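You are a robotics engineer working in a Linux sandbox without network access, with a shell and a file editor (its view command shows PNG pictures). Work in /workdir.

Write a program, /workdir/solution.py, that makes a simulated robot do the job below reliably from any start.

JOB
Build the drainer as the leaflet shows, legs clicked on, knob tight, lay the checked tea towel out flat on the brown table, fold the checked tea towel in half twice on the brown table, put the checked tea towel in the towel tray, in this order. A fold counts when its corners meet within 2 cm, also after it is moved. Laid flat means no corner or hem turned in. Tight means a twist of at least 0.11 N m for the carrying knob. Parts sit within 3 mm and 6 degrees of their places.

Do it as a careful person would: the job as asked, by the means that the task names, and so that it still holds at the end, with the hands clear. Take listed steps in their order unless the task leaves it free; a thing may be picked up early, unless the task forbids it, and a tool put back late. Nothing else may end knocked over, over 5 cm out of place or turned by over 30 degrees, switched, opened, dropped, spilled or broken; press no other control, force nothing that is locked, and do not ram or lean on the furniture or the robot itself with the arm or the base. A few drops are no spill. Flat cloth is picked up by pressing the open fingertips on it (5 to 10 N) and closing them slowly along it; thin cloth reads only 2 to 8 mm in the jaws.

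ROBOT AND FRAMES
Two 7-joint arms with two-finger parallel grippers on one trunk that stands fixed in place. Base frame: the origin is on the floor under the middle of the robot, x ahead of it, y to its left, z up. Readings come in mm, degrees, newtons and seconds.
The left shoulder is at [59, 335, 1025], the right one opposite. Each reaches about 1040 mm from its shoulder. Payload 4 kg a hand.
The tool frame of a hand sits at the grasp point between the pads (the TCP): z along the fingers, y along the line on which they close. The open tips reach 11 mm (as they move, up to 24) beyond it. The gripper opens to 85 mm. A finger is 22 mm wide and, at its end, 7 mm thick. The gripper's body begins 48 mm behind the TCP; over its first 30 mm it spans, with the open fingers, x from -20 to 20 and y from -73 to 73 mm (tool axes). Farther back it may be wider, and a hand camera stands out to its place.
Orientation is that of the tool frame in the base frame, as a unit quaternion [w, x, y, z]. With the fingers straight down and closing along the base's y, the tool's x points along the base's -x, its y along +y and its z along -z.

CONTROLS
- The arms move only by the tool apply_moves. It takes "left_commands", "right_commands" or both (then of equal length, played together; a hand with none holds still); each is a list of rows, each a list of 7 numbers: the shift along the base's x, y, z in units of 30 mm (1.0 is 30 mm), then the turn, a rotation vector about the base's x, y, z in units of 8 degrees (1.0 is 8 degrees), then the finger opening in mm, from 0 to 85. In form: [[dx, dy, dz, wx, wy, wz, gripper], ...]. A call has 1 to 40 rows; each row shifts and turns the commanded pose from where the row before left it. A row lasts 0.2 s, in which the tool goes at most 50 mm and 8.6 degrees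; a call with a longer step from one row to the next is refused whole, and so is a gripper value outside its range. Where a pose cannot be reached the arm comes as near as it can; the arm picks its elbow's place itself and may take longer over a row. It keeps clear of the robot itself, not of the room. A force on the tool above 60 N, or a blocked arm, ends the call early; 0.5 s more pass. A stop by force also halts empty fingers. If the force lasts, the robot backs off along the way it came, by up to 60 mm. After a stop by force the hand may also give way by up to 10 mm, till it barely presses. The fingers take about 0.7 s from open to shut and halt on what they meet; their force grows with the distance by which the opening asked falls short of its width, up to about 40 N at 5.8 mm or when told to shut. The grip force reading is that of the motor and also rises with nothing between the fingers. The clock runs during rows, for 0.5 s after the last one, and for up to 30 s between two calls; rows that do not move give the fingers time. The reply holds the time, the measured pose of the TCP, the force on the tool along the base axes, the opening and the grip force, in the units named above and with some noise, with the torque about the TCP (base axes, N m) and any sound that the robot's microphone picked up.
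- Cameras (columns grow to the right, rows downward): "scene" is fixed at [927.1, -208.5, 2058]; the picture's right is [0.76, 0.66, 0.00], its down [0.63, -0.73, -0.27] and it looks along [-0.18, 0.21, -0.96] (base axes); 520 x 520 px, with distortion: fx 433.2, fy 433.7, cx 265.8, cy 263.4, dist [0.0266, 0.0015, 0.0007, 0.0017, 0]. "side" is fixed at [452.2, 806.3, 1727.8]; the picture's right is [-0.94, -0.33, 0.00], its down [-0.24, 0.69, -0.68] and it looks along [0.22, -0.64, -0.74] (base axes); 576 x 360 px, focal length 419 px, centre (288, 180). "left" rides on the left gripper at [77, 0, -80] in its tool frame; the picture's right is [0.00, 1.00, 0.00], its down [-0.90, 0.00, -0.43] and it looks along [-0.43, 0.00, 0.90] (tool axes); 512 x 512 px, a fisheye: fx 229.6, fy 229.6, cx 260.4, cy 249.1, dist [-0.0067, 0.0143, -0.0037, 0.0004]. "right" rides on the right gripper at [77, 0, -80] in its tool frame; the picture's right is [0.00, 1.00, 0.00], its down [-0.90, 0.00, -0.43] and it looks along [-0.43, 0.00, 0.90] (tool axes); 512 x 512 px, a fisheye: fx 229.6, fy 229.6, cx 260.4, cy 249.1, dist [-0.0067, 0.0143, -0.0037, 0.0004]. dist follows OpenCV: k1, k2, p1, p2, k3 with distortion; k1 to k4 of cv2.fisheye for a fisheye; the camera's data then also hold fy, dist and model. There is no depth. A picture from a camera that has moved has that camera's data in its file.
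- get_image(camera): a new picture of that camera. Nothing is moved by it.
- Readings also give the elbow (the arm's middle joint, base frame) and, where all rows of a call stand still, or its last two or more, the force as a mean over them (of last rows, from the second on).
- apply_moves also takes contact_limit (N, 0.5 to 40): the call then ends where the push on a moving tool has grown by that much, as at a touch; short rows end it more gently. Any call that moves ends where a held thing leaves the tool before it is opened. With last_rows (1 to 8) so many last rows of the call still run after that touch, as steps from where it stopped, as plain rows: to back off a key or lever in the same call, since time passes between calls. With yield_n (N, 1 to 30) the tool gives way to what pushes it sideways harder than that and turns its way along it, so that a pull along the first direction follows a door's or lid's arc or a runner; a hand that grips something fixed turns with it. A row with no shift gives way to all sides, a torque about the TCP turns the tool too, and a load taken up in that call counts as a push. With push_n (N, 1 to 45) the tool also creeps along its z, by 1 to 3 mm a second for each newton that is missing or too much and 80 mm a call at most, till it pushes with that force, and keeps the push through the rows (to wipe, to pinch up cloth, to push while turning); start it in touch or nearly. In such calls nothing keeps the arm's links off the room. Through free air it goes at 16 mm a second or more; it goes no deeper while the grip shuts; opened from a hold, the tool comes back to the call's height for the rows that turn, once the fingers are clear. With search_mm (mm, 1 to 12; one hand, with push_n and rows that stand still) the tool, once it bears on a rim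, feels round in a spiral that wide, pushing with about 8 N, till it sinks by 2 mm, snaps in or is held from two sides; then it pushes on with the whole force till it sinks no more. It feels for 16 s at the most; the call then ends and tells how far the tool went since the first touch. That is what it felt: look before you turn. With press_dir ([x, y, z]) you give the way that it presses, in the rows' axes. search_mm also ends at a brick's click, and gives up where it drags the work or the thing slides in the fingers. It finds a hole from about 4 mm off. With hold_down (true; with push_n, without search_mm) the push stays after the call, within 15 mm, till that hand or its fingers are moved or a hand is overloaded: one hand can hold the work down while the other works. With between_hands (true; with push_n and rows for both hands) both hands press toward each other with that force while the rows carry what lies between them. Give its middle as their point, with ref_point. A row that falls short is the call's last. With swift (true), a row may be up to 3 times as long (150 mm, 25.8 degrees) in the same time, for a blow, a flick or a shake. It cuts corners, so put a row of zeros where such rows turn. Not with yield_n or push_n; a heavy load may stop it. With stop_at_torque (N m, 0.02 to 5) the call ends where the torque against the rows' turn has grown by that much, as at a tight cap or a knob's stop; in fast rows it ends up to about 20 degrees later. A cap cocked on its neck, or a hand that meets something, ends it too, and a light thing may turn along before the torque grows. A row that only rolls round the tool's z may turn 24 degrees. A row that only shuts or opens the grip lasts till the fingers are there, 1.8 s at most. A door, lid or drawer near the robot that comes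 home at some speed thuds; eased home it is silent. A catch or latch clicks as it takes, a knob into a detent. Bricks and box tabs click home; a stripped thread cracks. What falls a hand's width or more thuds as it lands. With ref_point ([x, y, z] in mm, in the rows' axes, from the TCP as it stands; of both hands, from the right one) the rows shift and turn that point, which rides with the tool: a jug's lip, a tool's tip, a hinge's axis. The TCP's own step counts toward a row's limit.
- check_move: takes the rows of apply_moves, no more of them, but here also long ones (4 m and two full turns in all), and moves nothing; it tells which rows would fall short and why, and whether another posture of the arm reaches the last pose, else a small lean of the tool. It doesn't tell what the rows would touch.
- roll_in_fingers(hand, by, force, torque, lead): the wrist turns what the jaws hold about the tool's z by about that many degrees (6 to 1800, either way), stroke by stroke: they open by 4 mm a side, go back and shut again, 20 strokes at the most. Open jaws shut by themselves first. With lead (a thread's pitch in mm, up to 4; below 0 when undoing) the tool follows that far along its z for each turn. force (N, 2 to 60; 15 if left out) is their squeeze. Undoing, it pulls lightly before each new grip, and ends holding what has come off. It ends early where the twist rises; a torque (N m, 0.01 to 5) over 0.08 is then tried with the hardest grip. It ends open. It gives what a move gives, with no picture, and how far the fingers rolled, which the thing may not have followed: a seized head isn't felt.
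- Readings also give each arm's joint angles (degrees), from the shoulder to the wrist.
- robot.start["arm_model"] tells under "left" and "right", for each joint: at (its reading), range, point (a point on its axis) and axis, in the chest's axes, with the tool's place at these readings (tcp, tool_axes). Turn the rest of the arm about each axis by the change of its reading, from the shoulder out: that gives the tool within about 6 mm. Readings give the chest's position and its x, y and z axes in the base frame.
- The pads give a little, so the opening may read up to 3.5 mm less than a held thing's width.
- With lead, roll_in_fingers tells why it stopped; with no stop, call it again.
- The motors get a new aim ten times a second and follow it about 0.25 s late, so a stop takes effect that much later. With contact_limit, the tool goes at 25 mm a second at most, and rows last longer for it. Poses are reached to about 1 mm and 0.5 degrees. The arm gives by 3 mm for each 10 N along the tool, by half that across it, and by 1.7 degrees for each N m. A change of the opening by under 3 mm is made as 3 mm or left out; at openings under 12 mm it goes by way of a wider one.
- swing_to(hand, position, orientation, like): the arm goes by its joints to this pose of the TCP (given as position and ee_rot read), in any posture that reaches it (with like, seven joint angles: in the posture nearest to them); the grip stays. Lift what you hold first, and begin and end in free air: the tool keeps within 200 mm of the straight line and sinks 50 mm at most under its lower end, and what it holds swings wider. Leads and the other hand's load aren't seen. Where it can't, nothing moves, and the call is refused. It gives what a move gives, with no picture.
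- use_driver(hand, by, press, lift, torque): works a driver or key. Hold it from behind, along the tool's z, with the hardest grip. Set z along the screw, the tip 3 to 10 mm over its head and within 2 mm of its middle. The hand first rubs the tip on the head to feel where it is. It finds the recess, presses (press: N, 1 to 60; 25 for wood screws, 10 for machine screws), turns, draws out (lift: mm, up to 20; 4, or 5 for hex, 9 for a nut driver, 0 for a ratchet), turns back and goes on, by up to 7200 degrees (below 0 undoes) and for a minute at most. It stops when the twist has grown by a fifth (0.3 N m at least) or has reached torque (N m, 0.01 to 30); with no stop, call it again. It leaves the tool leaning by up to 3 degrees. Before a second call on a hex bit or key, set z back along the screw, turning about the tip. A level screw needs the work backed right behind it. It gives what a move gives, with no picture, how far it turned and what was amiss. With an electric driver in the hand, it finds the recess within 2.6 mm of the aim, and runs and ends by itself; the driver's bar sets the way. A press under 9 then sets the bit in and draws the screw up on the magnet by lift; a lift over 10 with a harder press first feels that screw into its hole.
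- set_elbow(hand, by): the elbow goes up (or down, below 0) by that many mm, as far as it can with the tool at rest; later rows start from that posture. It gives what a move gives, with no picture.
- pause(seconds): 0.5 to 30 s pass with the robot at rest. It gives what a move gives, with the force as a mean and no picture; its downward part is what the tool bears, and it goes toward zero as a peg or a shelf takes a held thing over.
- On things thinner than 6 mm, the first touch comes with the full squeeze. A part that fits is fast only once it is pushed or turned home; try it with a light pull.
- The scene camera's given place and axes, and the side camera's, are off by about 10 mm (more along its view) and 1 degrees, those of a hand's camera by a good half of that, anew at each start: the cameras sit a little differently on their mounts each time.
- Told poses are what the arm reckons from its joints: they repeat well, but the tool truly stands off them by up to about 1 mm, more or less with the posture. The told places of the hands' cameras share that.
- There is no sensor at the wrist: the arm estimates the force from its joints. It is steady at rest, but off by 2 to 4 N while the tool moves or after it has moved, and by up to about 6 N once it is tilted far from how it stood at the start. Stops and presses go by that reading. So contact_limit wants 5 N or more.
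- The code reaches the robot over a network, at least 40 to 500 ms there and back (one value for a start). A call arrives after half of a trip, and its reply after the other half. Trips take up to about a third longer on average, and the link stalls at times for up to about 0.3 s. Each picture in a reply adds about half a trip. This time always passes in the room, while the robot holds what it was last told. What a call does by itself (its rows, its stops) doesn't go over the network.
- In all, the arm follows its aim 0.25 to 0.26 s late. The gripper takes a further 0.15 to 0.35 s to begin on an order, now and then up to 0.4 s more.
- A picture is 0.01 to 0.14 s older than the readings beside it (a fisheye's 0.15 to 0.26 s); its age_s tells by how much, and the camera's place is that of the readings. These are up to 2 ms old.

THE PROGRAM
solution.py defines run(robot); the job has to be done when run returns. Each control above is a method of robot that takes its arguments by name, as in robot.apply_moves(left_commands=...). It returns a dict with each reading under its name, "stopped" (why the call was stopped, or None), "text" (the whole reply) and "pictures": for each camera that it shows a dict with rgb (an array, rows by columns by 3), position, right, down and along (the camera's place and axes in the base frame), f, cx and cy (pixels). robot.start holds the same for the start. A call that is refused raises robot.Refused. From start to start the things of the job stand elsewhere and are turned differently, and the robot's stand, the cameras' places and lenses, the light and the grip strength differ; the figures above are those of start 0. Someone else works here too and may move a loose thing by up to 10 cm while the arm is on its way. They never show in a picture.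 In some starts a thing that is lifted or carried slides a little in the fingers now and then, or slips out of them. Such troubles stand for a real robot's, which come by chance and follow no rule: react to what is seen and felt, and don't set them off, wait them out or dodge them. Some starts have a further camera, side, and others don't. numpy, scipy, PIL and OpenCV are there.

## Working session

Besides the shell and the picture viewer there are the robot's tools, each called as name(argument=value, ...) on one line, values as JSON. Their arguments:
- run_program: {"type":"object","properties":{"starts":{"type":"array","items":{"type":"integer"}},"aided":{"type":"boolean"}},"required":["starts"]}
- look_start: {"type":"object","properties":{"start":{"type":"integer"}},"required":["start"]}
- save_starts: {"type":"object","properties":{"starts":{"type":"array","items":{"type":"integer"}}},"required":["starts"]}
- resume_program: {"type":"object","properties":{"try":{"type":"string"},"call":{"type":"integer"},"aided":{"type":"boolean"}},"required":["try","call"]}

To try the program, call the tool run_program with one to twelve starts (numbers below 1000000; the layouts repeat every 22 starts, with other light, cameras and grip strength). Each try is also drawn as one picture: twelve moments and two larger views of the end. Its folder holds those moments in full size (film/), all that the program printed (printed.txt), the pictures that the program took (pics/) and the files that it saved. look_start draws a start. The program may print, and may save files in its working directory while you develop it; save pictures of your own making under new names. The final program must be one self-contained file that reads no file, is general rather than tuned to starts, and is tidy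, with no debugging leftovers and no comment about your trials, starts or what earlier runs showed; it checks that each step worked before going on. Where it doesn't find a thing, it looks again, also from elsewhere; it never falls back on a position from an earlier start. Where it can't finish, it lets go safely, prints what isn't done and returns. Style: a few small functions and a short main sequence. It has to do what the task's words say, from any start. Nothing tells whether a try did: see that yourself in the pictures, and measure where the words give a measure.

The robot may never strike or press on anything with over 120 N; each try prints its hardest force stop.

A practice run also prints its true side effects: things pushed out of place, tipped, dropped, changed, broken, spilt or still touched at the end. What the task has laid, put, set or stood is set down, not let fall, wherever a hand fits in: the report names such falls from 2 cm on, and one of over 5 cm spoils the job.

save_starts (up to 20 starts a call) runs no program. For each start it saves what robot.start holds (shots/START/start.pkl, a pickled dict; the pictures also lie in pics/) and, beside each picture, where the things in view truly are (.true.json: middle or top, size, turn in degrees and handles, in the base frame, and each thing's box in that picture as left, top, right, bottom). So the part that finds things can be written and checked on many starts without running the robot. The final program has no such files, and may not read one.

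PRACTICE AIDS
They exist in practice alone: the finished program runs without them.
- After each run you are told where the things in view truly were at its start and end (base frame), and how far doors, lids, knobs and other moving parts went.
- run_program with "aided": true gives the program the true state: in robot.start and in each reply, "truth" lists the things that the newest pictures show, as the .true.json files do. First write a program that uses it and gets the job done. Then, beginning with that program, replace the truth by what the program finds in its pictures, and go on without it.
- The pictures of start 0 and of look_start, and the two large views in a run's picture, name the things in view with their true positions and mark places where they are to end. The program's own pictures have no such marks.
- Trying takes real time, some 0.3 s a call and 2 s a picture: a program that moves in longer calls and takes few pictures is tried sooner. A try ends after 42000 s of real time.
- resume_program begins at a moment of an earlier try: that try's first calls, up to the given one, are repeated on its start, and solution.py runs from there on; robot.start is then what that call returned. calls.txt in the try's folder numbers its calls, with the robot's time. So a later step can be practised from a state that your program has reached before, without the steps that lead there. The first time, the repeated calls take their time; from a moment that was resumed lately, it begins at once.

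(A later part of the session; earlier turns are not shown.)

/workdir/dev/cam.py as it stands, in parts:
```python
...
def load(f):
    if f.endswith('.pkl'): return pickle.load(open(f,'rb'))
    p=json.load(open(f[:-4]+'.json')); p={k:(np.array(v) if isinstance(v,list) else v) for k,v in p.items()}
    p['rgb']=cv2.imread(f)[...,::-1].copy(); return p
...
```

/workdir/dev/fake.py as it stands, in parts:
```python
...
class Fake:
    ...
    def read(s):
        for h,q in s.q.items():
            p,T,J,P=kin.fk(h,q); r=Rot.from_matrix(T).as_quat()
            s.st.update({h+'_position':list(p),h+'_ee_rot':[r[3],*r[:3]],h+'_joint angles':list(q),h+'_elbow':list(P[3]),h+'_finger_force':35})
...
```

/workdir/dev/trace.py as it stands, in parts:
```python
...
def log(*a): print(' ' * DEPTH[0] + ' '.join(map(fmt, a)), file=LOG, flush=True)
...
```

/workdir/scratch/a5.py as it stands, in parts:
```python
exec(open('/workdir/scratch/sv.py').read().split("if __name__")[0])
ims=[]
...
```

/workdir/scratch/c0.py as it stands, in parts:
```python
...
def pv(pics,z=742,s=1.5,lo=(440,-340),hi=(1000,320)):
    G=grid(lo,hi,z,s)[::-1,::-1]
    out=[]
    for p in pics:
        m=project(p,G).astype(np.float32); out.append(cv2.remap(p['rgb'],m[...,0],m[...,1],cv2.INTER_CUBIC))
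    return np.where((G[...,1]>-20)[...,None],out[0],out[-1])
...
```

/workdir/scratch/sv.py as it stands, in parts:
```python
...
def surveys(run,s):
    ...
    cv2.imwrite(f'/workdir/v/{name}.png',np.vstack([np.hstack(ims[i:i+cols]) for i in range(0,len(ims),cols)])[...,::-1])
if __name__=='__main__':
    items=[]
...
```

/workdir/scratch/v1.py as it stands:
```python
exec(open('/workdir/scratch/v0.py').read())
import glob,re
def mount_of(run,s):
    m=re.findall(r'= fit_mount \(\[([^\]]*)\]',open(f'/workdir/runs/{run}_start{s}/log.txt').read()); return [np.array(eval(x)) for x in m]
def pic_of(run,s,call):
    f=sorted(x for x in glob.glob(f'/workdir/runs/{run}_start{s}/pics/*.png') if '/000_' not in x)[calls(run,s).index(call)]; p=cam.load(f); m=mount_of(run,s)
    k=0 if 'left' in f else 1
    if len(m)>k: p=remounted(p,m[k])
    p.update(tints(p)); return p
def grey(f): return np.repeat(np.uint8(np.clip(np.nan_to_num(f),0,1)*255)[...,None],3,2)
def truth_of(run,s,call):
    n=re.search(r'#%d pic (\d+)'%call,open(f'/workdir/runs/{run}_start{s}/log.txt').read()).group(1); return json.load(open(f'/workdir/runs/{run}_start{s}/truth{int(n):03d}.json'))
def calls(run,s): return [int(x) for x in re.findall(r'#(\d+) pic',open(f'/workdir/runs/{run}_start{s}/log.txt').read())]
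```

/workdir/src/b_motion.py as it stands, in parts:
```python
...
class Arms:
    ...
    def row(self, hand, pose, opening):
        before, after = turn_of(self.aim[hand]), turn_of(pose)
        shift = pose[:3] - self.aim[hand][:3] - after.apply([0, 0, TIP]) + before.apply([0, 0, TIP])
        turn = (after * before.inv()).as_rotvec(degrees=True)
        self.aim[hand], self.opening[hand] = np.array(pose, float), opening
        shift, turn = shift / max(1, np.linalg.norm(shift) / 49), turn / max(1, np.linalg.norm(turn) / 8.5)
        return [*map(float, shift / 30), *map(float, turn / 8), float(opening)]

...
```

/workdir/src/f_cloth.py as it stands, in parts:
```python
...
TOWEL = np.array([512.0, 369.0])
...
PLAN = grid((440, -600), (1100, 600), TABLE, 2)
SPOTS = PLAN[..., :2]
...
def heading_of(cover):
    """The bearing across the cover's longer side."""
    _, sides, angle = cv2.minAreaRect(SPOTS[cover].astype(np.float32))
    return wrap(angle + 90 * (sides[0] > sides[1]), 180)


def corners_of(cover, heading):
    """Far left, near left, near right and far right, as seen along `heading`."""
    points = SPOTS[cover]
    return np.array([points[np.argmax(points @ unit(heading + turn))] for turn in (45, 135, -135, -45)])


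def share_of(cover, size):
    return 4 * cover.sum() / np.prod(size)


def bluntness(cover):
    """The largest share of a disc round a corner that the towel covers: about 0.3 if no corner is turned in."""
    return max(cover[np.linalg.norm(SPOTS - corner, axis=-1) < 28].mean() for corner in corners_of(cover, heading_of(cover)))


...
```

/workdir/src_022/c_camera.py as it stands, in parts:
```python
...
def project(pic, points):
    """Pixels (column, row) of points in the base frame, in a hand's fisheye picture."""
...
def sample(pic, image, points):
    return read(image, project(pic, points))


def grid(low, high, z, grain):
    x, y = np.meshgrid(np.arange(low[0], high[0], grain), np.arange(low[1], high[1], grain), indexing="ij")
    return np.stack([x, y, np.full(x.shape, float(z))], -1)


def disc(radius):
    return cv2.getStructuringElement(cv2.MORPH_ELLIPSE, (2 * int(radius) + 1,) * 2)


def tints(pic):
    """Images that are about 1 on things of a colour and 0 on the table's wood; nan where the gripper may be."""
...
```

View /workdir/v/m.png

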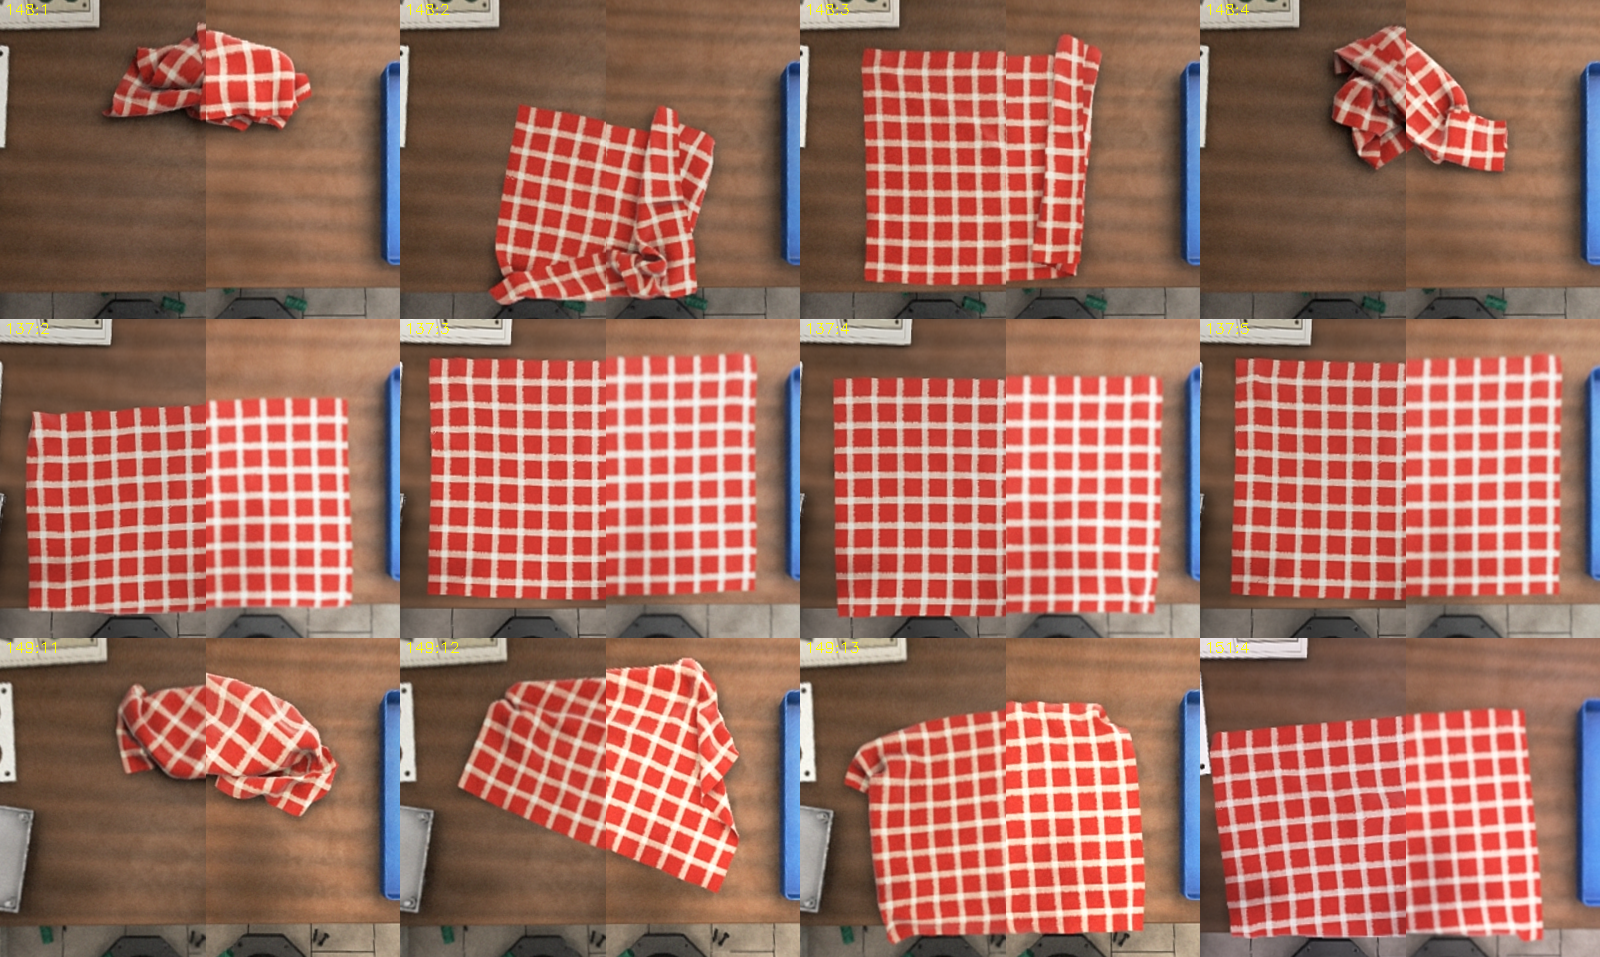

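```bash
cd /workdir && cat scratch/c0.py; cat > scratch/mk1.py <<'E'
exec(open('/workdir/scratch/sv.py').read().split("if __name__")[0])
ims=[]
for s,n in [(137,3),(137,4),(137,5),(137,6),(151,3),(135,3)]:
    ps=surveys('022',s)[n]; c=np.load(f'/workdir/runs/022_start{s}/cover{n:02d}.npz')['c']
    K=corners_of(c,heading_of(c)); row=[]
    for k in K:
        lo=k-40; hi=k+40
        im=pv(ps,s=0.5,lo=tuple(lo),hi=tuple(hi)).copy()
        P=SPOTS[c&~ndimage.binary_erosion(c)]
        for p in P[(np.abs(P-k)<39).all(1)]:
            cv2.circle(im,(int((hi[1]-p[1])/.5),int((hi[0]-p[0])/.5)),1,(0,255,255),-1)
        cv2.putText(im,f'{s}:{n}',(2,12),0,.4,(255,255,0),1); row.append(im[:160,:160])
    ims.append(np.hstack(row))
cv2.imwrite('/workdir/v/m.png',np.vstack([np.hstack(ims[i:i+2]) for i in (0,2,4)])[...,::-1])
E
python3 scratch/mk1.py
```

```text
exec(open('/workdir/scratch/v1.py').read())
def pv(pics,z=742,s=1.5,lo=(440,-340),hi=(1000,320)):
    G=grid(lo,hi,z,s)[::-1,::-1]
    out=[]
    for p in pics:
        m=project(p,G).astype(np.float32); out.append(cv2.remap(p['rgb'],m[...,0],m[...,1],cv2.INTER_CUBIC))
    return np.where((G[...,1]>-20)[...,None],out[0],out[-1])
def two(run,s,name): return [cam.load(f'/workdir/runs/{run}_start{s}/{name}{h}.pkl') for h in HANDS]
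PLAN = grid((440, -600), (1100, 600), TABLE + 2, 2)
def cover_of(pics,mid=-20,up=0):
    red,white=(np.where(PLAN[...,1]>mid,*(sample(p,p[t],PLAN+[0,0,up]) for p in (pics[0],pics[-1])))>0.45 for t in('red','white'))
    body=cv2.morphologyEx(cv2.morphologyEx(np.uint8(red),cv2.MORPH_OPEN,disc(1)),cv2.MORPH_CLOSE,disc(7))
    body=cv2.morphologyEx(body|(white&cv2.dilate(body,disc(4))),cv2.MORPH_CLOSE,disc(3))
    lab,n=ndimage.label(ndimage.binary_fill_holes(body))
    return lab==1+np.argmax(np.bincount(lab.ravel())[1:])
def tinted(ps): return [dict(p,**tints(p)) for p in ps]Traceback (most recent call last):
  File "/workdir/scratch/mk1.py", line 5, in <module>
    K=corners_of(c,heading_of(c)); row=[]
      ^^^^^^^^^^
NameError: name 'corners_of' is not defined. Did you mean: 'cover_of'?
```

View /workdir/v/m.png

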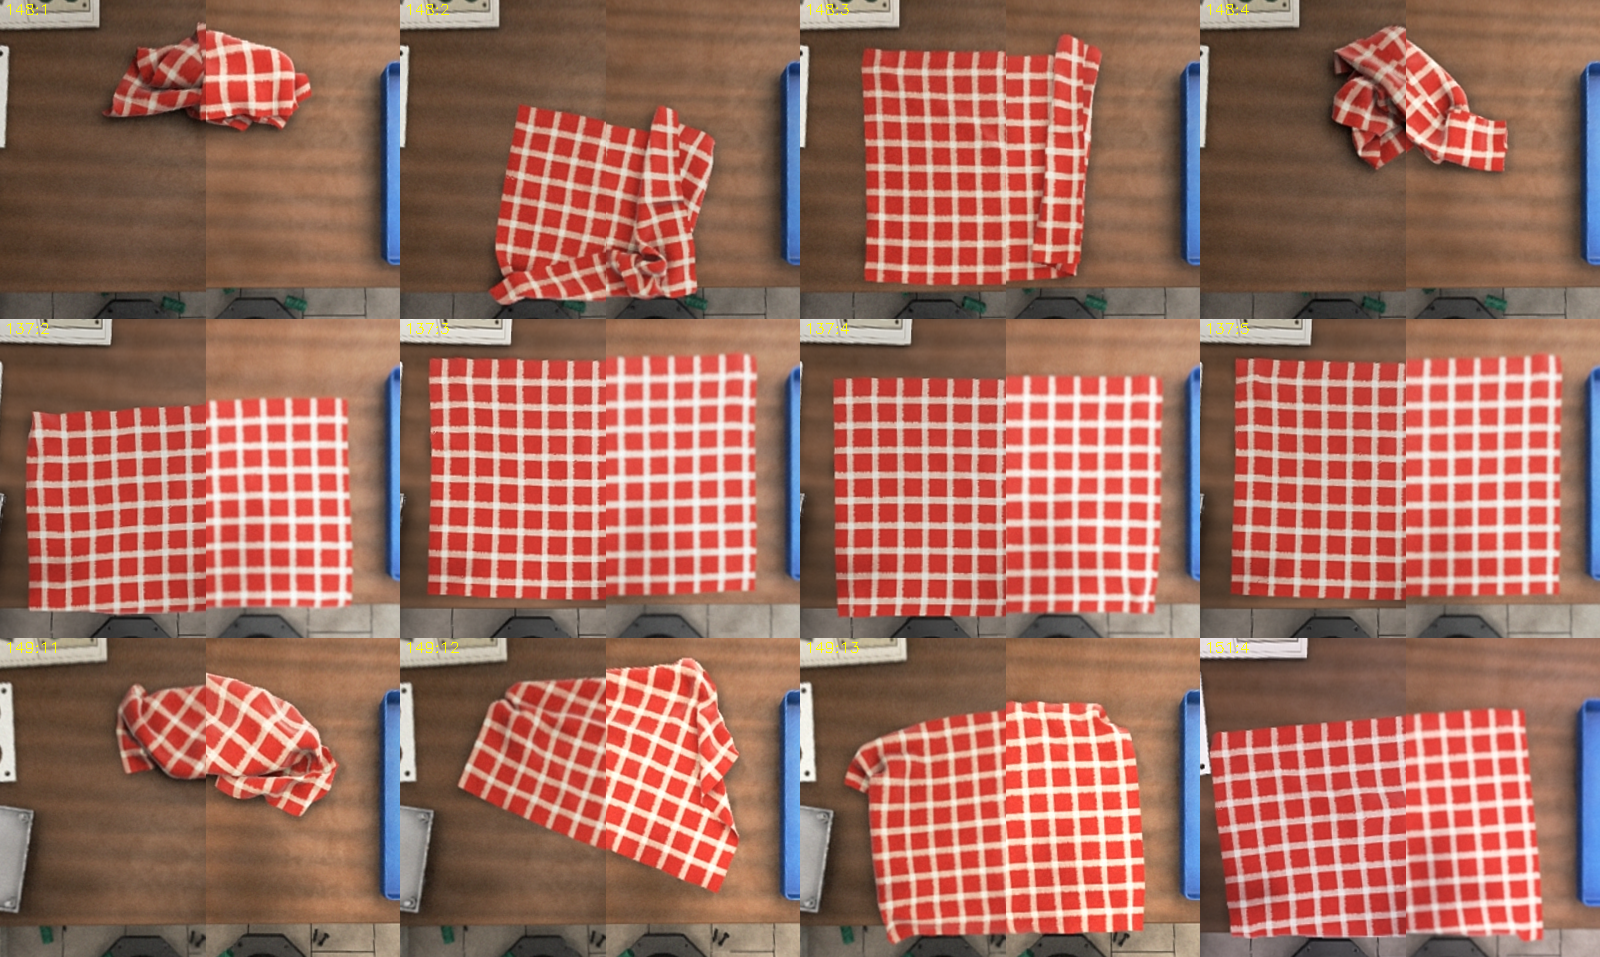

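```bash
cd /workdir && cat > scratch/s0.py <<'E'
import glob,re,sys
sys.path.insert(0,'/workdir/dev'); import cam
for _f in sorted(glob.glob('/workdir/src/[a-z]_*.py')): exec(open(_f).read())
def pv(pics,z=742,s=1.5,lo=(440,-340),hi=(1000,320)):
    G=grid(lo,hi,z,s)[::-1,::-1]
    out=[]
    for p in pics:
        m=project(p,G).astype(np.float32); out.append(cv2.remap(p['rgb'],m[...,0],m[...,1],cv2.INTER_CUBIC))
    return np.where((G[...,1]>-20)[...,None],out[0],out[-1])
E
sed -i "1s#.*#exec(open('/workdir/scratch/s0.py').read())#" scratch/sv.py; python3 scratch/mk1.py && echo ok
```

```text
ok
```

View /workdir/v/m.png

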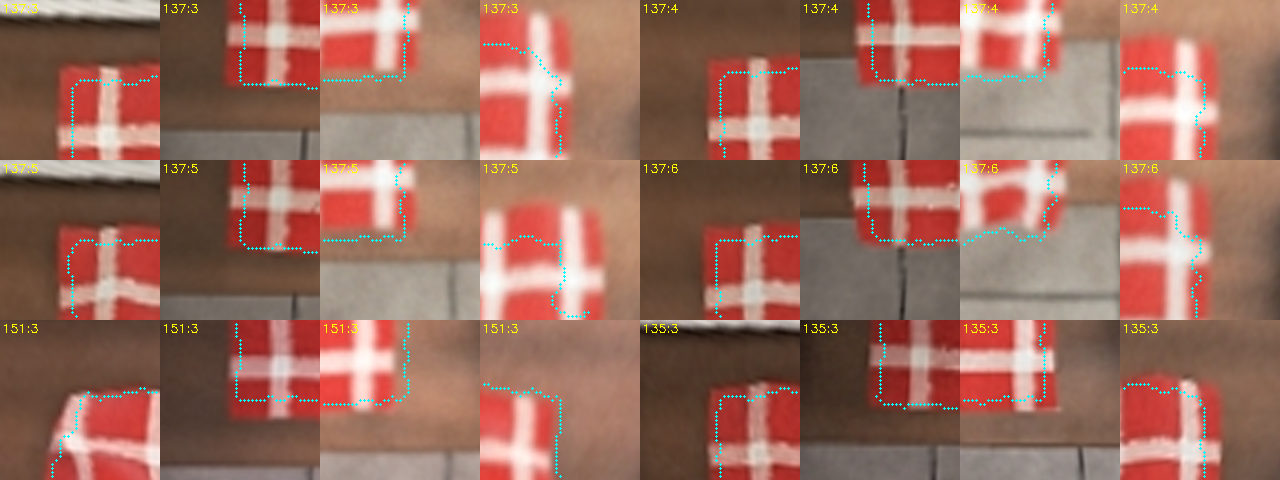

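```bash
cd /workdir && cat > scratch/mk2.py <<'E'
exec(open('/workdir/scratch/sv.py').read().split("if __name__")[0])
def norm(pic):
    rgb = cv2.GaussianBlur(pic["rgb"].astype(np.float32), (0, 0), 0.5) + 4
    warm, yellow = np.moveaxis(np.log(rgb[..., :2] / rgb[..., 1:]), -1, 0)
    wood = (abs(warm - 0.35) < 0.17) & (abs(yellow - 0.27) < 0.15) & (rgb[..., 0] > 60)
    m=np.median(rgb[wood], axis=0); return rgb/m,m
rows=[[],[]]
for s,n in [(137,5),(151,5),(135,3),(136,3),(146,3),(149,3),(147,3)]:
    ps=surveys('022',s)[n]; c=np.load(f'/workdir/runs/022_start{s}/cover{n:02d}.npz')['c']
    for k,p in enumerate(ps):
        N,m=norm(p); half=(SPOTS[...,1]>-20)==(k==0)
        V=np.stack([sample(p,N[...,i],PLAN) for i in range(3)],-1)
        T=V[ndimage.binary_erosion(c,iterations=6)&half]; W=V[ndimage.binary_dilation(c,iterations=40)&~ndimage.binary_dilation(c,iterations=14)&half&(SPOTS[...,0]>515)&(np.abs(SPOTS[...,1]+10)<270)&((SPOTS[...,0]<910)|(SPOTS[...,1]<100))]
        im=np.zeros((200,220,3),np.uint8)
        for D,col in((T,(255,80,80)),(W,(80,255,80))):
            x=np.int32(np.clip(60+np.log(D[:,0]/D[:,1])*100,0,219)); y=np.int32(np.clip(150-np.log(D[:,2]/D[:,1])*250,0,199)); im[y,x]=col
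        im[150,:]=im[:,60]=90; im[125,::4]=200; im[::4,105]=200
        cv2.putText(im,f'{s}{"lr"[k]} {np.int32(m)}',(2,12),0,.4,(255,255,0),1); rows[k].append(im)
cv2.imwrite('/workdir/v/m.png',np.vstack([np.hstack(r) for r in rows])[...,::-1])
E
python3 scratch/mk2.py && echo ok
```

```text
ok
```

View /workdir/v/m.png

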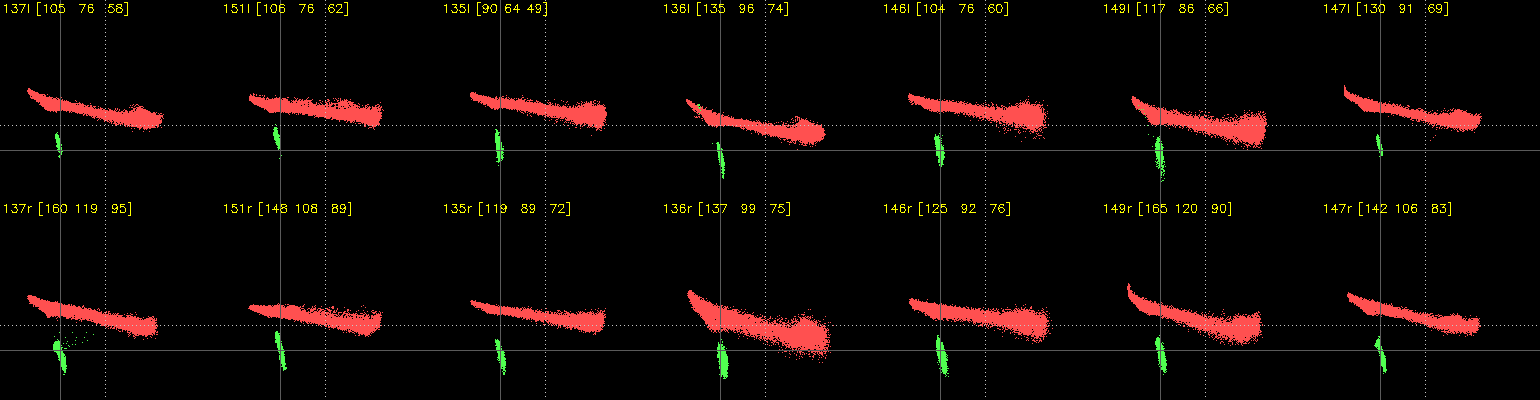

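```bash
cd /workdir && grep -n "def calibrate" -A22 src/d_sight.py; grep -i -m3 mount runs/022_start137/log.txt; cat > scratch/mk3.py <<'E'
exec(open('/workdir/scratch/sv.py').read().split("if __name__")[0])
def cov(pics,y,tr,tw=0.45):
    red, white = (np.where(SPOTS[..., 1] > y, *(sample(p, p[tint], PLAN + [0, 0, 2]) for p in (pics[0], pics[-1]))) > t for tint,t in (("red",tr), ("white",tw)))
    body = cv2.morphologyEx(cv2.morphologyEx(np.uint8(red), cv2.MORPH_OPEN, disc(1)), cv2.MORPH_CLOSE, disc(7))
    body = cv2.morphologyEx(body | white & cv2.dilate(body, disc(4)), cv2.MORPH_CLOSE, disc(3))
    labels = ndimage.label(ndimage.binary_fill_holes(body))[0]
    return labels == 1 + np.bincount(labels.ravel(), minlength=2)[1:].argmax()
for s,n in [(137,3),(137,4),(137,5),(137,6),(151,3),(151,5),(135,3),(136,3),(146,3),(149,3),(147,3),(147,4),(147,6),(147,7),(149,7)]:
    ps=[dict(p,**tints(p)) for p in surveys('022',s)[n]]; o=f'{s}:{n}'
    for tr in(.45,.33,.25):
        c=cov(ps,-20,tr); K=corners_of(c,heading_of(c))
        o+=' | %s a%.3f b%.2f'%(np.int32(np.linalg.norm(K-np.roll(K,1,0),axis=1)).tolist(),share_of(c,TOWEL),bluntness(c))
    print(o)
E
python3 scratch/mk3.py
```

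```text
 = fit_mount ([0.3,-0.1,4.5,0.0,0.6,-0.0],[609.4,387.5,756.0,-11.0,0.0,0.0],0.95)
  = fit_mount ([1.9,3.9,4.7,-0.5,-0.7,-0.0],[694.4,-419.6,770.0,0.1,0.0,0.0],0.67)
137:3 | [504, 372, 516, 374] a1.036 b0.29 | [520, 372, 520, 368] a1.049 b0.35 | [522, 376, 520, 368] a1.054 b0.33
137:4 | [522, 374, 496, 366] a1.032 b0.32 | [520, 378, 500, 370] a1.040 b0.33 | [524, 378, 500, 372] a1.047 b0.31
137:5 | [504, 370, 518, 376] a1.035 b0.30 | [518, 374, 520, 374] a1.047 b0.34 | [518, 374, 520, 378] a1.054 b0.34
137:6 | [510, 372, 496, 370] a1.030 b0.38 | [520, 372, 498, 370] a1.039 b0.34 | [522, 376, 496, 374] a1.044 b0.32
151:3 | [482, 362, 504, 354] a0.987 b0.34 | [486, 366, 502, 356] a0.995 b0.35 | [488, 364, 506, 356] a1.001 b0.34
151:5 | [504, 370, 500, 360] a1.001 b0.31 | [506, 372, 502, 362] a1.009 b0.31 | [508, 374, 500, 366] a1.014 b0.31
135:3 | [524, 364, 520, 372] a1.049 b0.34 | [526, 370, 520, 372] a1.055 b0.33 | [526, 372, 522, 374] a1.061 b0.32
136:3 | [504, 358, 500, 358] a0.979 b0.33 | [502, 358, 504, 360] a0.987 b0.32 | [504, 360, 502, 364] a0.994 b0.33
146:3 | [498, 366, 494, 356] a0.982 b0.32 | [500, 368, 494, 356] a0.990 b0.34 | [498, 370, 498, 360] a0.995 b0.34
149:3 | [506, 354, 504, 360] a0.981 b0.30 | [508, 358, 502, 362] a0.989 b0.31 | [508, 360, 504, 364] a0.995 b0.31
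147:3 | [506, 358, 506, 364] a0.989 b0.32 | [508, 362, 506, 364] a0.996 b0.31 | [508, 362, 508, 366] a1.001 b0.33
147:4 | [502, 180, 506, 184] a0.492 b0.29 | [502, 180, 508, 184] a0.498 b0.30 | [504, 182, 508, 184] a0.501 b0.30
147:6 | [254, 88, 252, 94] a0.136 b0.32 | [250, 108, 254, 88] a0.139 b0.33 | [256, 106, 256, 86] a0.141 b0.32
147:7 | [246, 176, 250, 162] a0.240 b0.33 | [246, 176, 254, 160] a0.243 b0.33 | [246, 176, 252, 164] a0.246 b0.35
149:7 | [258, 186, 256, 174] a0.255 b0.35 | [262, 186, 256, 176] a0.258 b0.34 | [258, 186, 256, 180] a0.261 b0.36
```

```bash
cd /workdir && cat src/e_parts.py; cat dev/dtrace.py
```

```text
# ---------------------------------------------------------------- looking

def look(arms, hand, xy, z=OVER_KNOB, heading=None):
    """A picture from straight above a spot, taken with the fingertips at height z."""
    heading = bearing(xy - SHOULDER[hand][:2]) if heading is None else heading
    arms.move({hand: pose_of(hand, xy - 77 * unit(heading), z, heading)})
    return arms.picture(hand)


def locate(arms, hand, slab, last=None, z=OVER_KNOB, heading=-30.0):
    """The place of a slab, seen from above it; the search begins where it was `last`."""
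    views = [(np.array([x, y * SIDE[hand]], float), z + 70)
             for x, y in ((640, 330), (780, 330), (640, 130), (780, 130), (680, 480), (560, 300), (680, -60))]
    if last is not None:
        views = [(last[:2], z), (last[:2], z + 90), *views]
    for xy, height in views:
        pic = look(arms, hand, xy, height, heading)
        place = lying(pic, slab)
        if place is not None and np.linalg.norm(place[:2] - pic["position"][:2]) > 40:
            pic = look(arms, hand, place[:2], z, heading)
            place = lying(pic, slab)
        if place is not None and np.linalg.norm(place[:2] - pic["position"][:2]) < 70:
            place, share = fit(pic, slab, place, [0, 1, 3], (8, 4, 2))
            if share > 0.4:
                return place if last is None else np.r_[place[:3], last[3] + wrap(place[3] - last[3], 90), 0, 0]
    raise Unfinished(f"the {slab.name} is not to be found")


def calibrate(arms, hand, slab):
    """Find a slab, and from four sides of it how the hand's camera is mounted."""
    for _ in range(3):
        place = locate(arms, hand, slab, heading=-135.0 * SIDE[hand])
        pics = [look(arms, hand, place[:2] + ahead * unit(heading * SIDE[hand]), TABLE + z, heading * SIDE[hand])
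                for heading, ahead, z in ((-135, -55, 130), (-45, 55, 240), (135, -55, 240), (45, -55, 130))]
        mount, place, share = fit_mount(pics, slab, place)
        if share > 0.5:
            arms.mount[hand] += mount
            return place
    raise Unfinished(f"the {hand} camera's views of the {slab.name} disagree")


def beside(drainer, place, margin):
    return np.abs((place[..., :3] - drainer[:3]) @ stance(drainer))[..., :2].max(-1) > 82 + margin


def loose_parts(pic, drainer):
    return [(kind, place) for kind, place in standing(pic) if beside(drainer, place, 2 + kind.radius / 2)]


def obstacles_round(place, seen, drainer):
    """The drainer and the parts seen, but for the one at `place`, as rows of x, y, radius and top."""
    parts = [(*p[:2], kind.radius, TABLE + kind.height) for kind, p in seen if np.linalg.norm(p[:2] - place[:2]) > 15]
    body = [(*placed(drainer, [x, y, 0])[:2], 30, drainer[2] + 28) for x in (-54, 0, 54) for y in (-54, 0, 54)]
    legs = [(*placed(drainer, peg)[:2], 12, TABLE + 82) for peg in PEGS]
    return np.array(parts + legs + body * bool(beside(drainer, place, 0)))


def find_part(arms, part, drainer):
    """The place of a part that stands on the table, and the obstacles round it."""
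    seen = []
    for view in ((620, 170), (620, -40), (730, 70), (550, 70), (620, -200), (780, 260), (640, 480)):
        found = loose_parts(look(arms, "left", np.array(view, float), OVER_KNOB + 20), drainer)
        seen += found
        for rough in sorted((p for kind, p in found if kind is part), key=lambda p: -p[1]):
            close = loose_parts(look(arms, "left", rough[:2]), drainer)
            seen += close
            for place in (p for kind, p in close if kind is part and np.linalg.norm(p - rough) < 15):
                return place, obstacles_round(place, seen, drainer)
    raise Lost


def find_fallen(arms, part, drainer):
    """The place of a part on its side and the obstacles round it, or None; the search begins under the hand."""
    start = arms.aim["left"][:2].copy()
    for view in sorted([start, *grid((570, -190), (730, 500), 0, 150)[..., :2].reshape(-1, 2)],
                       key=lambda xy: np.linalg.norm(xy - start)):
        place = fallen(look(arms, "left", view, OVER_KNOB + 20), part, 120)
        if place is not None and (drainer[2] < SEATED_PLATE.top or beside(drainer, place, 0)):
            pic = look(arms, "left", place[:2])
            place = fallen(pic, part, 45)
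            if place is not None:
                seen = loose_parts(pic, drainer) + loose_parts(look(arms, "left", np.array([620, 110.0])), drainer)
                return place, obstacles_round(place, [s for s in seen if np.linalg.norm(s[1][:2] - place[:2]) > 40], drainer)
    return None


# ---------------------------------------------------------------- handling parts

def opening_for(part):
    return 2 * part.radius + 16


def room(points, obstacles):
    """The least distance of points from upright cylinders."""
    apart = np.linalg.norm(points[:, None, :2] - obstacles[:, :2], axis=2) - obstacles[:, 2]
    return np.maximum(apart, points[:, None, 2] - obstacles[:, 3]).min()


def hand_points(pose, opening):
    sections = ((0, 11, 8), (20, 11, 11), (38, 12, 14), (50, 18, 30), (62, 18, 46), (75, 20, 60), (100, 20, 60))
    points = [(x, share * min(73, opening / 2 + out), -back) for back, thick, out in sections
              for x in (-thick, thick) for share in (-1, -0.7, 0.7, 1)]
    points += [(x, y, -back) for x, back in ((-42, 104), (45, 102), (70, 92), (97, 100)) for y in (-20, 0, 20)]
    return pose[:3] + turn_of(pose).apply(points)


def best_grasp(part, poses, obstacles, liking):
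    """Of the poses in reach, the one that keeps clearest of the obstacles and is liked best."""
    poses = [p for p in poses if reach_needed("left", raised(p, OVER_CUPS + part.grip)) < REACH]
    if not poses:
        raise Unfinished(f"a {part.name} is out of reach")
    return max(poses, key=lambda p: min(12, room(hand_points(p, opening_for(part)), obstacles)) + liking(p))


def grasp_pose(part, place, obstacles):
    """A grasp of a standing part, upright if there is one in reach."""
    def pose(heading, lean):
        slope = np.tan(np.radians(lean))
        ahead = slope * min(part.height - part.grip, 20) / 2 * unit(heading)
        z = TABLE + max(part.grip, 1 + 11 * abs(slope))
        return np.array([*(place[:2] + ahead), z, heading + 180, *(lean * unit(heading))])

    outward = bearing(place[:2] - SHOULDER["left"][:2])
    poses = [pose(outward + turn, lean) for turn in range(-150, 141, 10) for lean in (0, 8, -8, 15, -15, 22, 30, 40)]
    return best_grasp(part, poses, obstacles, lambda p: -4 * p[4:].any() - 0.1 * np.hypot(*p[4:]) - 0.01 * abs(p[3] - 170))


def grasp(arms, part, give=3.5):
    """Shut the fingers and lift the part; if they do not meet its width, open them and rise."""
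    arms.fingers(["left"], [0])
    if abs(arms.width("left") - 2 * part.radius + 0.5) > give:
        release(arms, opening_for(part), OVER_CUPS + 20)
        return False
    arms.carried = arms.width("left")
    rise(arms, OVER_CUPS + part.grip)
    return True


def lower(arms, goal, early):
    """Go over a pose and down to it, feeling for a touch from `early` mm above; gives the height that is left."""
    arms.move({"left": [raised(goal, arms.aim["left"][2]), shifted(goal, z=early)]})
    arms.move({"left": shifted(goal, z=-10)}, step=4, contact_limit=7)
    return arms.aim["left"][2] - goal[2]


def release(arms, opening, z=OVER_KNOB):
    arms.carried = None
    arms.fingers(["left"], [opening])
    rise(arms, z)


def rise(arms, z):
    pose = arms.aim["left"]
    arms.move({"left": [shifted(pose, z=15), raised(shifted(pose, z=15), z)]})


def set_aside(arms, part, pose, obstacles):
    """Put the held part, at this pose's height and turn, on a free spot that the upright hand reaches."""
    def merit(pose):
        body = np.c_[pose[:2] + part.radius * unit(np.arange(0, 360, 45)).T, np.full(8, TABLE)]
        return min(50, room(np.r_[body, hand_points(pose, opening_for(part))], obstacles)) + pose[1] / 100

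    spots = grid((555, 30), (650, 190), pose[2], 12).reshape(-1, 3)
    lower(arms, max((np.r_[spot, pose[3:]] for spot in spots), key=merit), 16)
    release(arms, opening_for(part), OVER_CUPS)


def pick_up(arms, part, drainer):
    """End with a part in the upright left hand, above the others; gives the obstacles round it."""
    for _ in range(6):
        place, obstacles = find_part(arms, part, drainer)
        pose = grasp_pose(part, place, obstacles)
        arms.move({"left": [raised(pose, OVER_CUPS + 20), raised(pose, TABLE + part.height + 30)]}, opening_for(part))
        pic = arms.picture("left")
        now = fit(pic, part, place, [0, 1], (4, 2))[0]
        still_there = np.linalg.norm(now - place) < 5 and contrast(pic, part, now[:3]) > 0.4 * part.contrast
        if not (still_there and arms.move({"left": pose}, step=15)):
            rise(arms, OVER_CUPS + 20)
        elif grasp(arms, part):
            if not pose[4:].any():
                return obstacles
            set_aside(arms, part, pose, obstacles)
    raise Unfinished(f"a {part.name} could not be picked up")


def stand_up(arms, part, drainer):
    """Stand a fallen part on the table; one that lies the wrong way for that is first laid down afresh."""
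    def tilt(pose):
        """The lean in which the part, taken in this pose, is upright; None if the hand cannot lean so."""
        top = turn_of(pose).inv().apply([*unit(place[3]), 0])
        angle = np.degrees(np.arctan2(top[0], -top[2]))
        return angle if 0 < angle < 80 else None

    for _ in range(4):
        found = find_fallen(arms, part, drainer) if part.profile else None
        if found is None:
            return
        place, obstacles = found
        hold = min(part.height - 8, 1.3 * part.grip)
        outward = bearing(place[:2] - SHOULDER["left"][:2])
        poses = [np.r_[place[:2] + (hold - part.height / 2) * unit(place[3]), TABLE + max(3, part.radius - 12) + abs(lean) / 5,
                       outward + 175 + wrap(heading - outward + 5), lean * unit(heading) + side * unit(heading + 90)]
                 for heading in (place[3], place[3] + 180) if abs(wrap(heading - outward + 5)) < 160
                 for lean in (-25, -15, 0, 15, 30) for side in (0, 12, -12, 24, -24)]
        pose = best_grasp(part, poses, obstacles,
                          lambda p: 5 * bool(tilt(p)) - abs(p[4:] @ unit(place[3] + 90)) / 5 - np.hypot(*p[4:]) / 30)
        arms.move({"left": raised(pose, OVER_CUPS + 20)}, opening_for(part))
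        lower(arms, shifted(pose, z=9), 10)
        if not grasp(arms, part, 6):
            continue
        if tilt(pose):
            return set_aside(arms, part, np.r_[0, 0, TABLE + hold - 3, 165, tilt(pose) * unit(-15)], obstacles)
        turn = wrap(-110 - place[3] + pose[3] - 160) + 160 - pose[3]
        set_aside(arms, part, np.r_[pose[:3], pose[3] + turn, np.hypot(*pose[4:]) * unit(bearing(pose[4:]) + turn)], obstacles)


# ---------------------------------------------------------------- the drainer

PEGS = [(68, 68, 0), (68, -68, 0), (-68, 68, 0), (-68, -68, 0)]
HOLES = [(34, 34, -70), (34, -34, -70), (-34, 34, -70), (-34, -34, -70)]


def sink_in(arms, goal, depth, force):
    """Lower the held part into a fit that is `depth` deep, feeling for the way in; True if it got there."""
    def short():
        return arms.aim["left"][2] - goal[2] > max(1.5, depth / 3.5) and not arms.heard("snap")

    lower(arms, goal, depth + 12)
    if short():
        arms.fingers(["left"], [0] * 4, push_n=8, press_dir=DOWN)
    if short():
        arms.fingers(["left"], [0] * 10, push_n=force, search_mm=4, press_dir=DOWN)
    return not short()


def put_on(arms, part, slab, drainer, seat, depth, force=8):
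    """Fetch a part and bring it down on its seat, a point of the slab; ends holding it there."""
    heading, lost = drainer[3] + (wrap(bearing(seat), 180) if part is CUP else -30), False
    for _ in range(5):
        try:
            if lost:
                stand_up(arms, part, drainer)
            obstacles, lost = pick_up(arms, part, drainer), False
            for _ in range(2):
                drainer[:] = locate(arms, "left", slab, drainer, OVER_KNOB + part.grip, heading)
                if sink_in(arms, np.r_[placed(drainer, seat) + [0, 0, part.grip], heading + 180, 0, 0], depth, force):
                    arms.carried = None
                    return
                rise(arms, OVER_KNOB + part.grip)
            set_aside(arms, part, pose_of("left", (0, 0), TABLE + part.grip), obstacles)
        except Lost:
            lost = True
            release(arms, opening_for(part))
    raise Unfinished(f"a {part.name} is lost" if lost else f"a {part.name} does not go into its place")


def height_at(arms, xy, expected):
    """How far the top of what stands at a spot is above the expected height, by touch."""
    arms.fingers(["left"], [0])
    return lower(arms, np.r_[xy, expected, arms.aim["left"][3], 0, 0], 14)


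def click_leg_on(arms, base, peg):
    put_on(arms, LEG, BASE, base, peg, 12, 45)
    if not arms.heard("snap"):
        arms.fingers(["left"], [0] * 10, push_n=45)
    clicked, xy = arms.heard("snap"), arms.aim["left"][:2].copy()
    release(arms, opening_for(LEG), OVER_CUPS)
    if not clicked:
        height_at(arms, xy, base[2] + LEG.height)
        arms.fingers(["left"], [0] * 12, push_n=45)
        clicked = arms.heard("snap")
        rise(arms, OVER_CUPS)
        if not clicked and abs(height_at(arms, xy, base[2] + LEG.height)) > 1.5:
            raise Unfinished("a leg does not click on")
        rise(arms, OVER_CUPS)


def carrying(pose, place, goal):
    """The pose that brings a thing, held at `place` in `pose`, to `goal`."""
    turn = np.r_[0, 0, 0, wrap(goal[3] - place[3], 90), 0, 0]
    return np.r_[goal[:3] + placed(turn, pose[:3] - place[:3]), pose[3] + turn[3], placed(turn, [*pose[4:], 0])[:2]]


def try_plate(arms, seat):
    """Take the plate by its boss and set it on the legs' pins; if it does not go on, put it back."""
    plate = locate(arms, "left", PLATE, heading=0.0)
    pose = np.r_[plate[:2] + [1, 0], TABLE + BOSS.grip, 180, 18, 0]
    arms.move({"left": [raised(pose, OVER_CUPS + 20), shifted(pose, z=60)]}, 42)
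    now, share = fit(arms.picture("left"), PLATE, plate, [0, 1, 3], (4, 2))
    if not (share > 0.3 and np.linalg.norm(now - plate) < 4 and arms.move({"left": pose}, step=15) and grasp(arms, BOSS)):
        return False
    over = shifted(seat, z=45)
    arms.move({"left": carrying(pose, plate, over)})
    for twist in (0, 0.6, -0.6):
        held, share = fit(arms.picture("left"), PLATE, over, [0, 1, 2, 3], (12, 6, 3, 2))
        before = arms.aim["left"].copy()
        if share > 0.25 and sink_in(arms, carrying(before, held, seat + [0, 0, 0, twist, 0, 0]), 10, 10):
            return True
        arms.move({"left": [raised(arms.aim["left"], before[2]), before]})
    lower(arms, pose, 12)
    return False


def put_plate_on(arms, base):
    for _ in range(4):
        base[:] = locate(arms, "left", BASE, base, heading=base[3] - 30)
        seat = np.r_[base[:2], SEATED_PLATE.top, base[3], 0, 0]
        try:
            seated = try_plate(arms, seat)
        except Lost:
            seated = False
        release(arms, 38)
        if seated:
            return locate(arms, "left", SEATED_PLATE, seat, heading=seat[3] - 30)
    raise Unfinished("the plate does not go on the legs")


def screw_knob_on(arms, plate):
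    put_on(arms, KNOB, SEATED_PLATE, plate, (0, 0, 22), 3)
    xy = arms.aim["left"][:2].copy()
    arms.fingers(["left"], [0] * 3, push_n=5)
    for _ in range(6):
        arms.take(arms.robot.roll_in_fingers(hand="left", by=1440, force=20, torque=0.18, lead=1.25))
        arms.opening["left"] = arms.width("left")
        if "torque" in (arms.reply["stopped"] or ""):
            break
    else:
        raise Unfinished("the knob does not get tight")
    rise(arms, OVER_KNOB + 10)
    if abs(height_at(arms, xy, plate[2] + 14 + KNOB.height)) > 2.5:
        raise Unfinished("the knob is not screwed down")
    rise(arms, OVER_KNOB + 10)


def build_drainer(arms):
    """Legs, plate, ring, knob and cups, in the leaflet's order; gives the drainer's place."""
    arms.move({"right": pose_of("right", (500, -480), 1000, 135)})
    base = calibrate(arms, "left", BASE)
    for peg in PEGS:
        click_leg_on(arms, base, peg)
    plate = put_plate_on(arms, base)
    put_on(arms, RING, SEATED_PLATE, plate, (0, 0, 0), 14)
    release(arms, opening_for(RING) - 6)
    screw_knob_on(arms, plate)
    for hole in HOLES:
        put_on(arms, CUP, SEATED_PLATE, plate, hole, 70)
        release(arms, opening_for(CUP) - 6)
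    return plate
for n in 'locate calibrate find_part find_fallen stand_up set_aside pick_up put_on sink_in height_at click_leg_on try_plate put_plate_on screw_knob_on'.split(): traced(n)
for n in 'fit_mount lying fallen best_grasp lower carrying'.split(): valued(n)
_fit = fit
def fit(pic, thing, place, free, reaches):
    r = _fit(pic, thing, place, free, reaches)
    if reaches != (3, 2): log('= fit', thing, np.array(place, float), r, contrast(pic, thing, r[0][:3]) if isinstance(thing, Part) else '')
    return r
_standing = standing
def standing(pic):
    r = _standing(pic); log('= standing', [(k, p[:2]) for k, p in r]); return r
```

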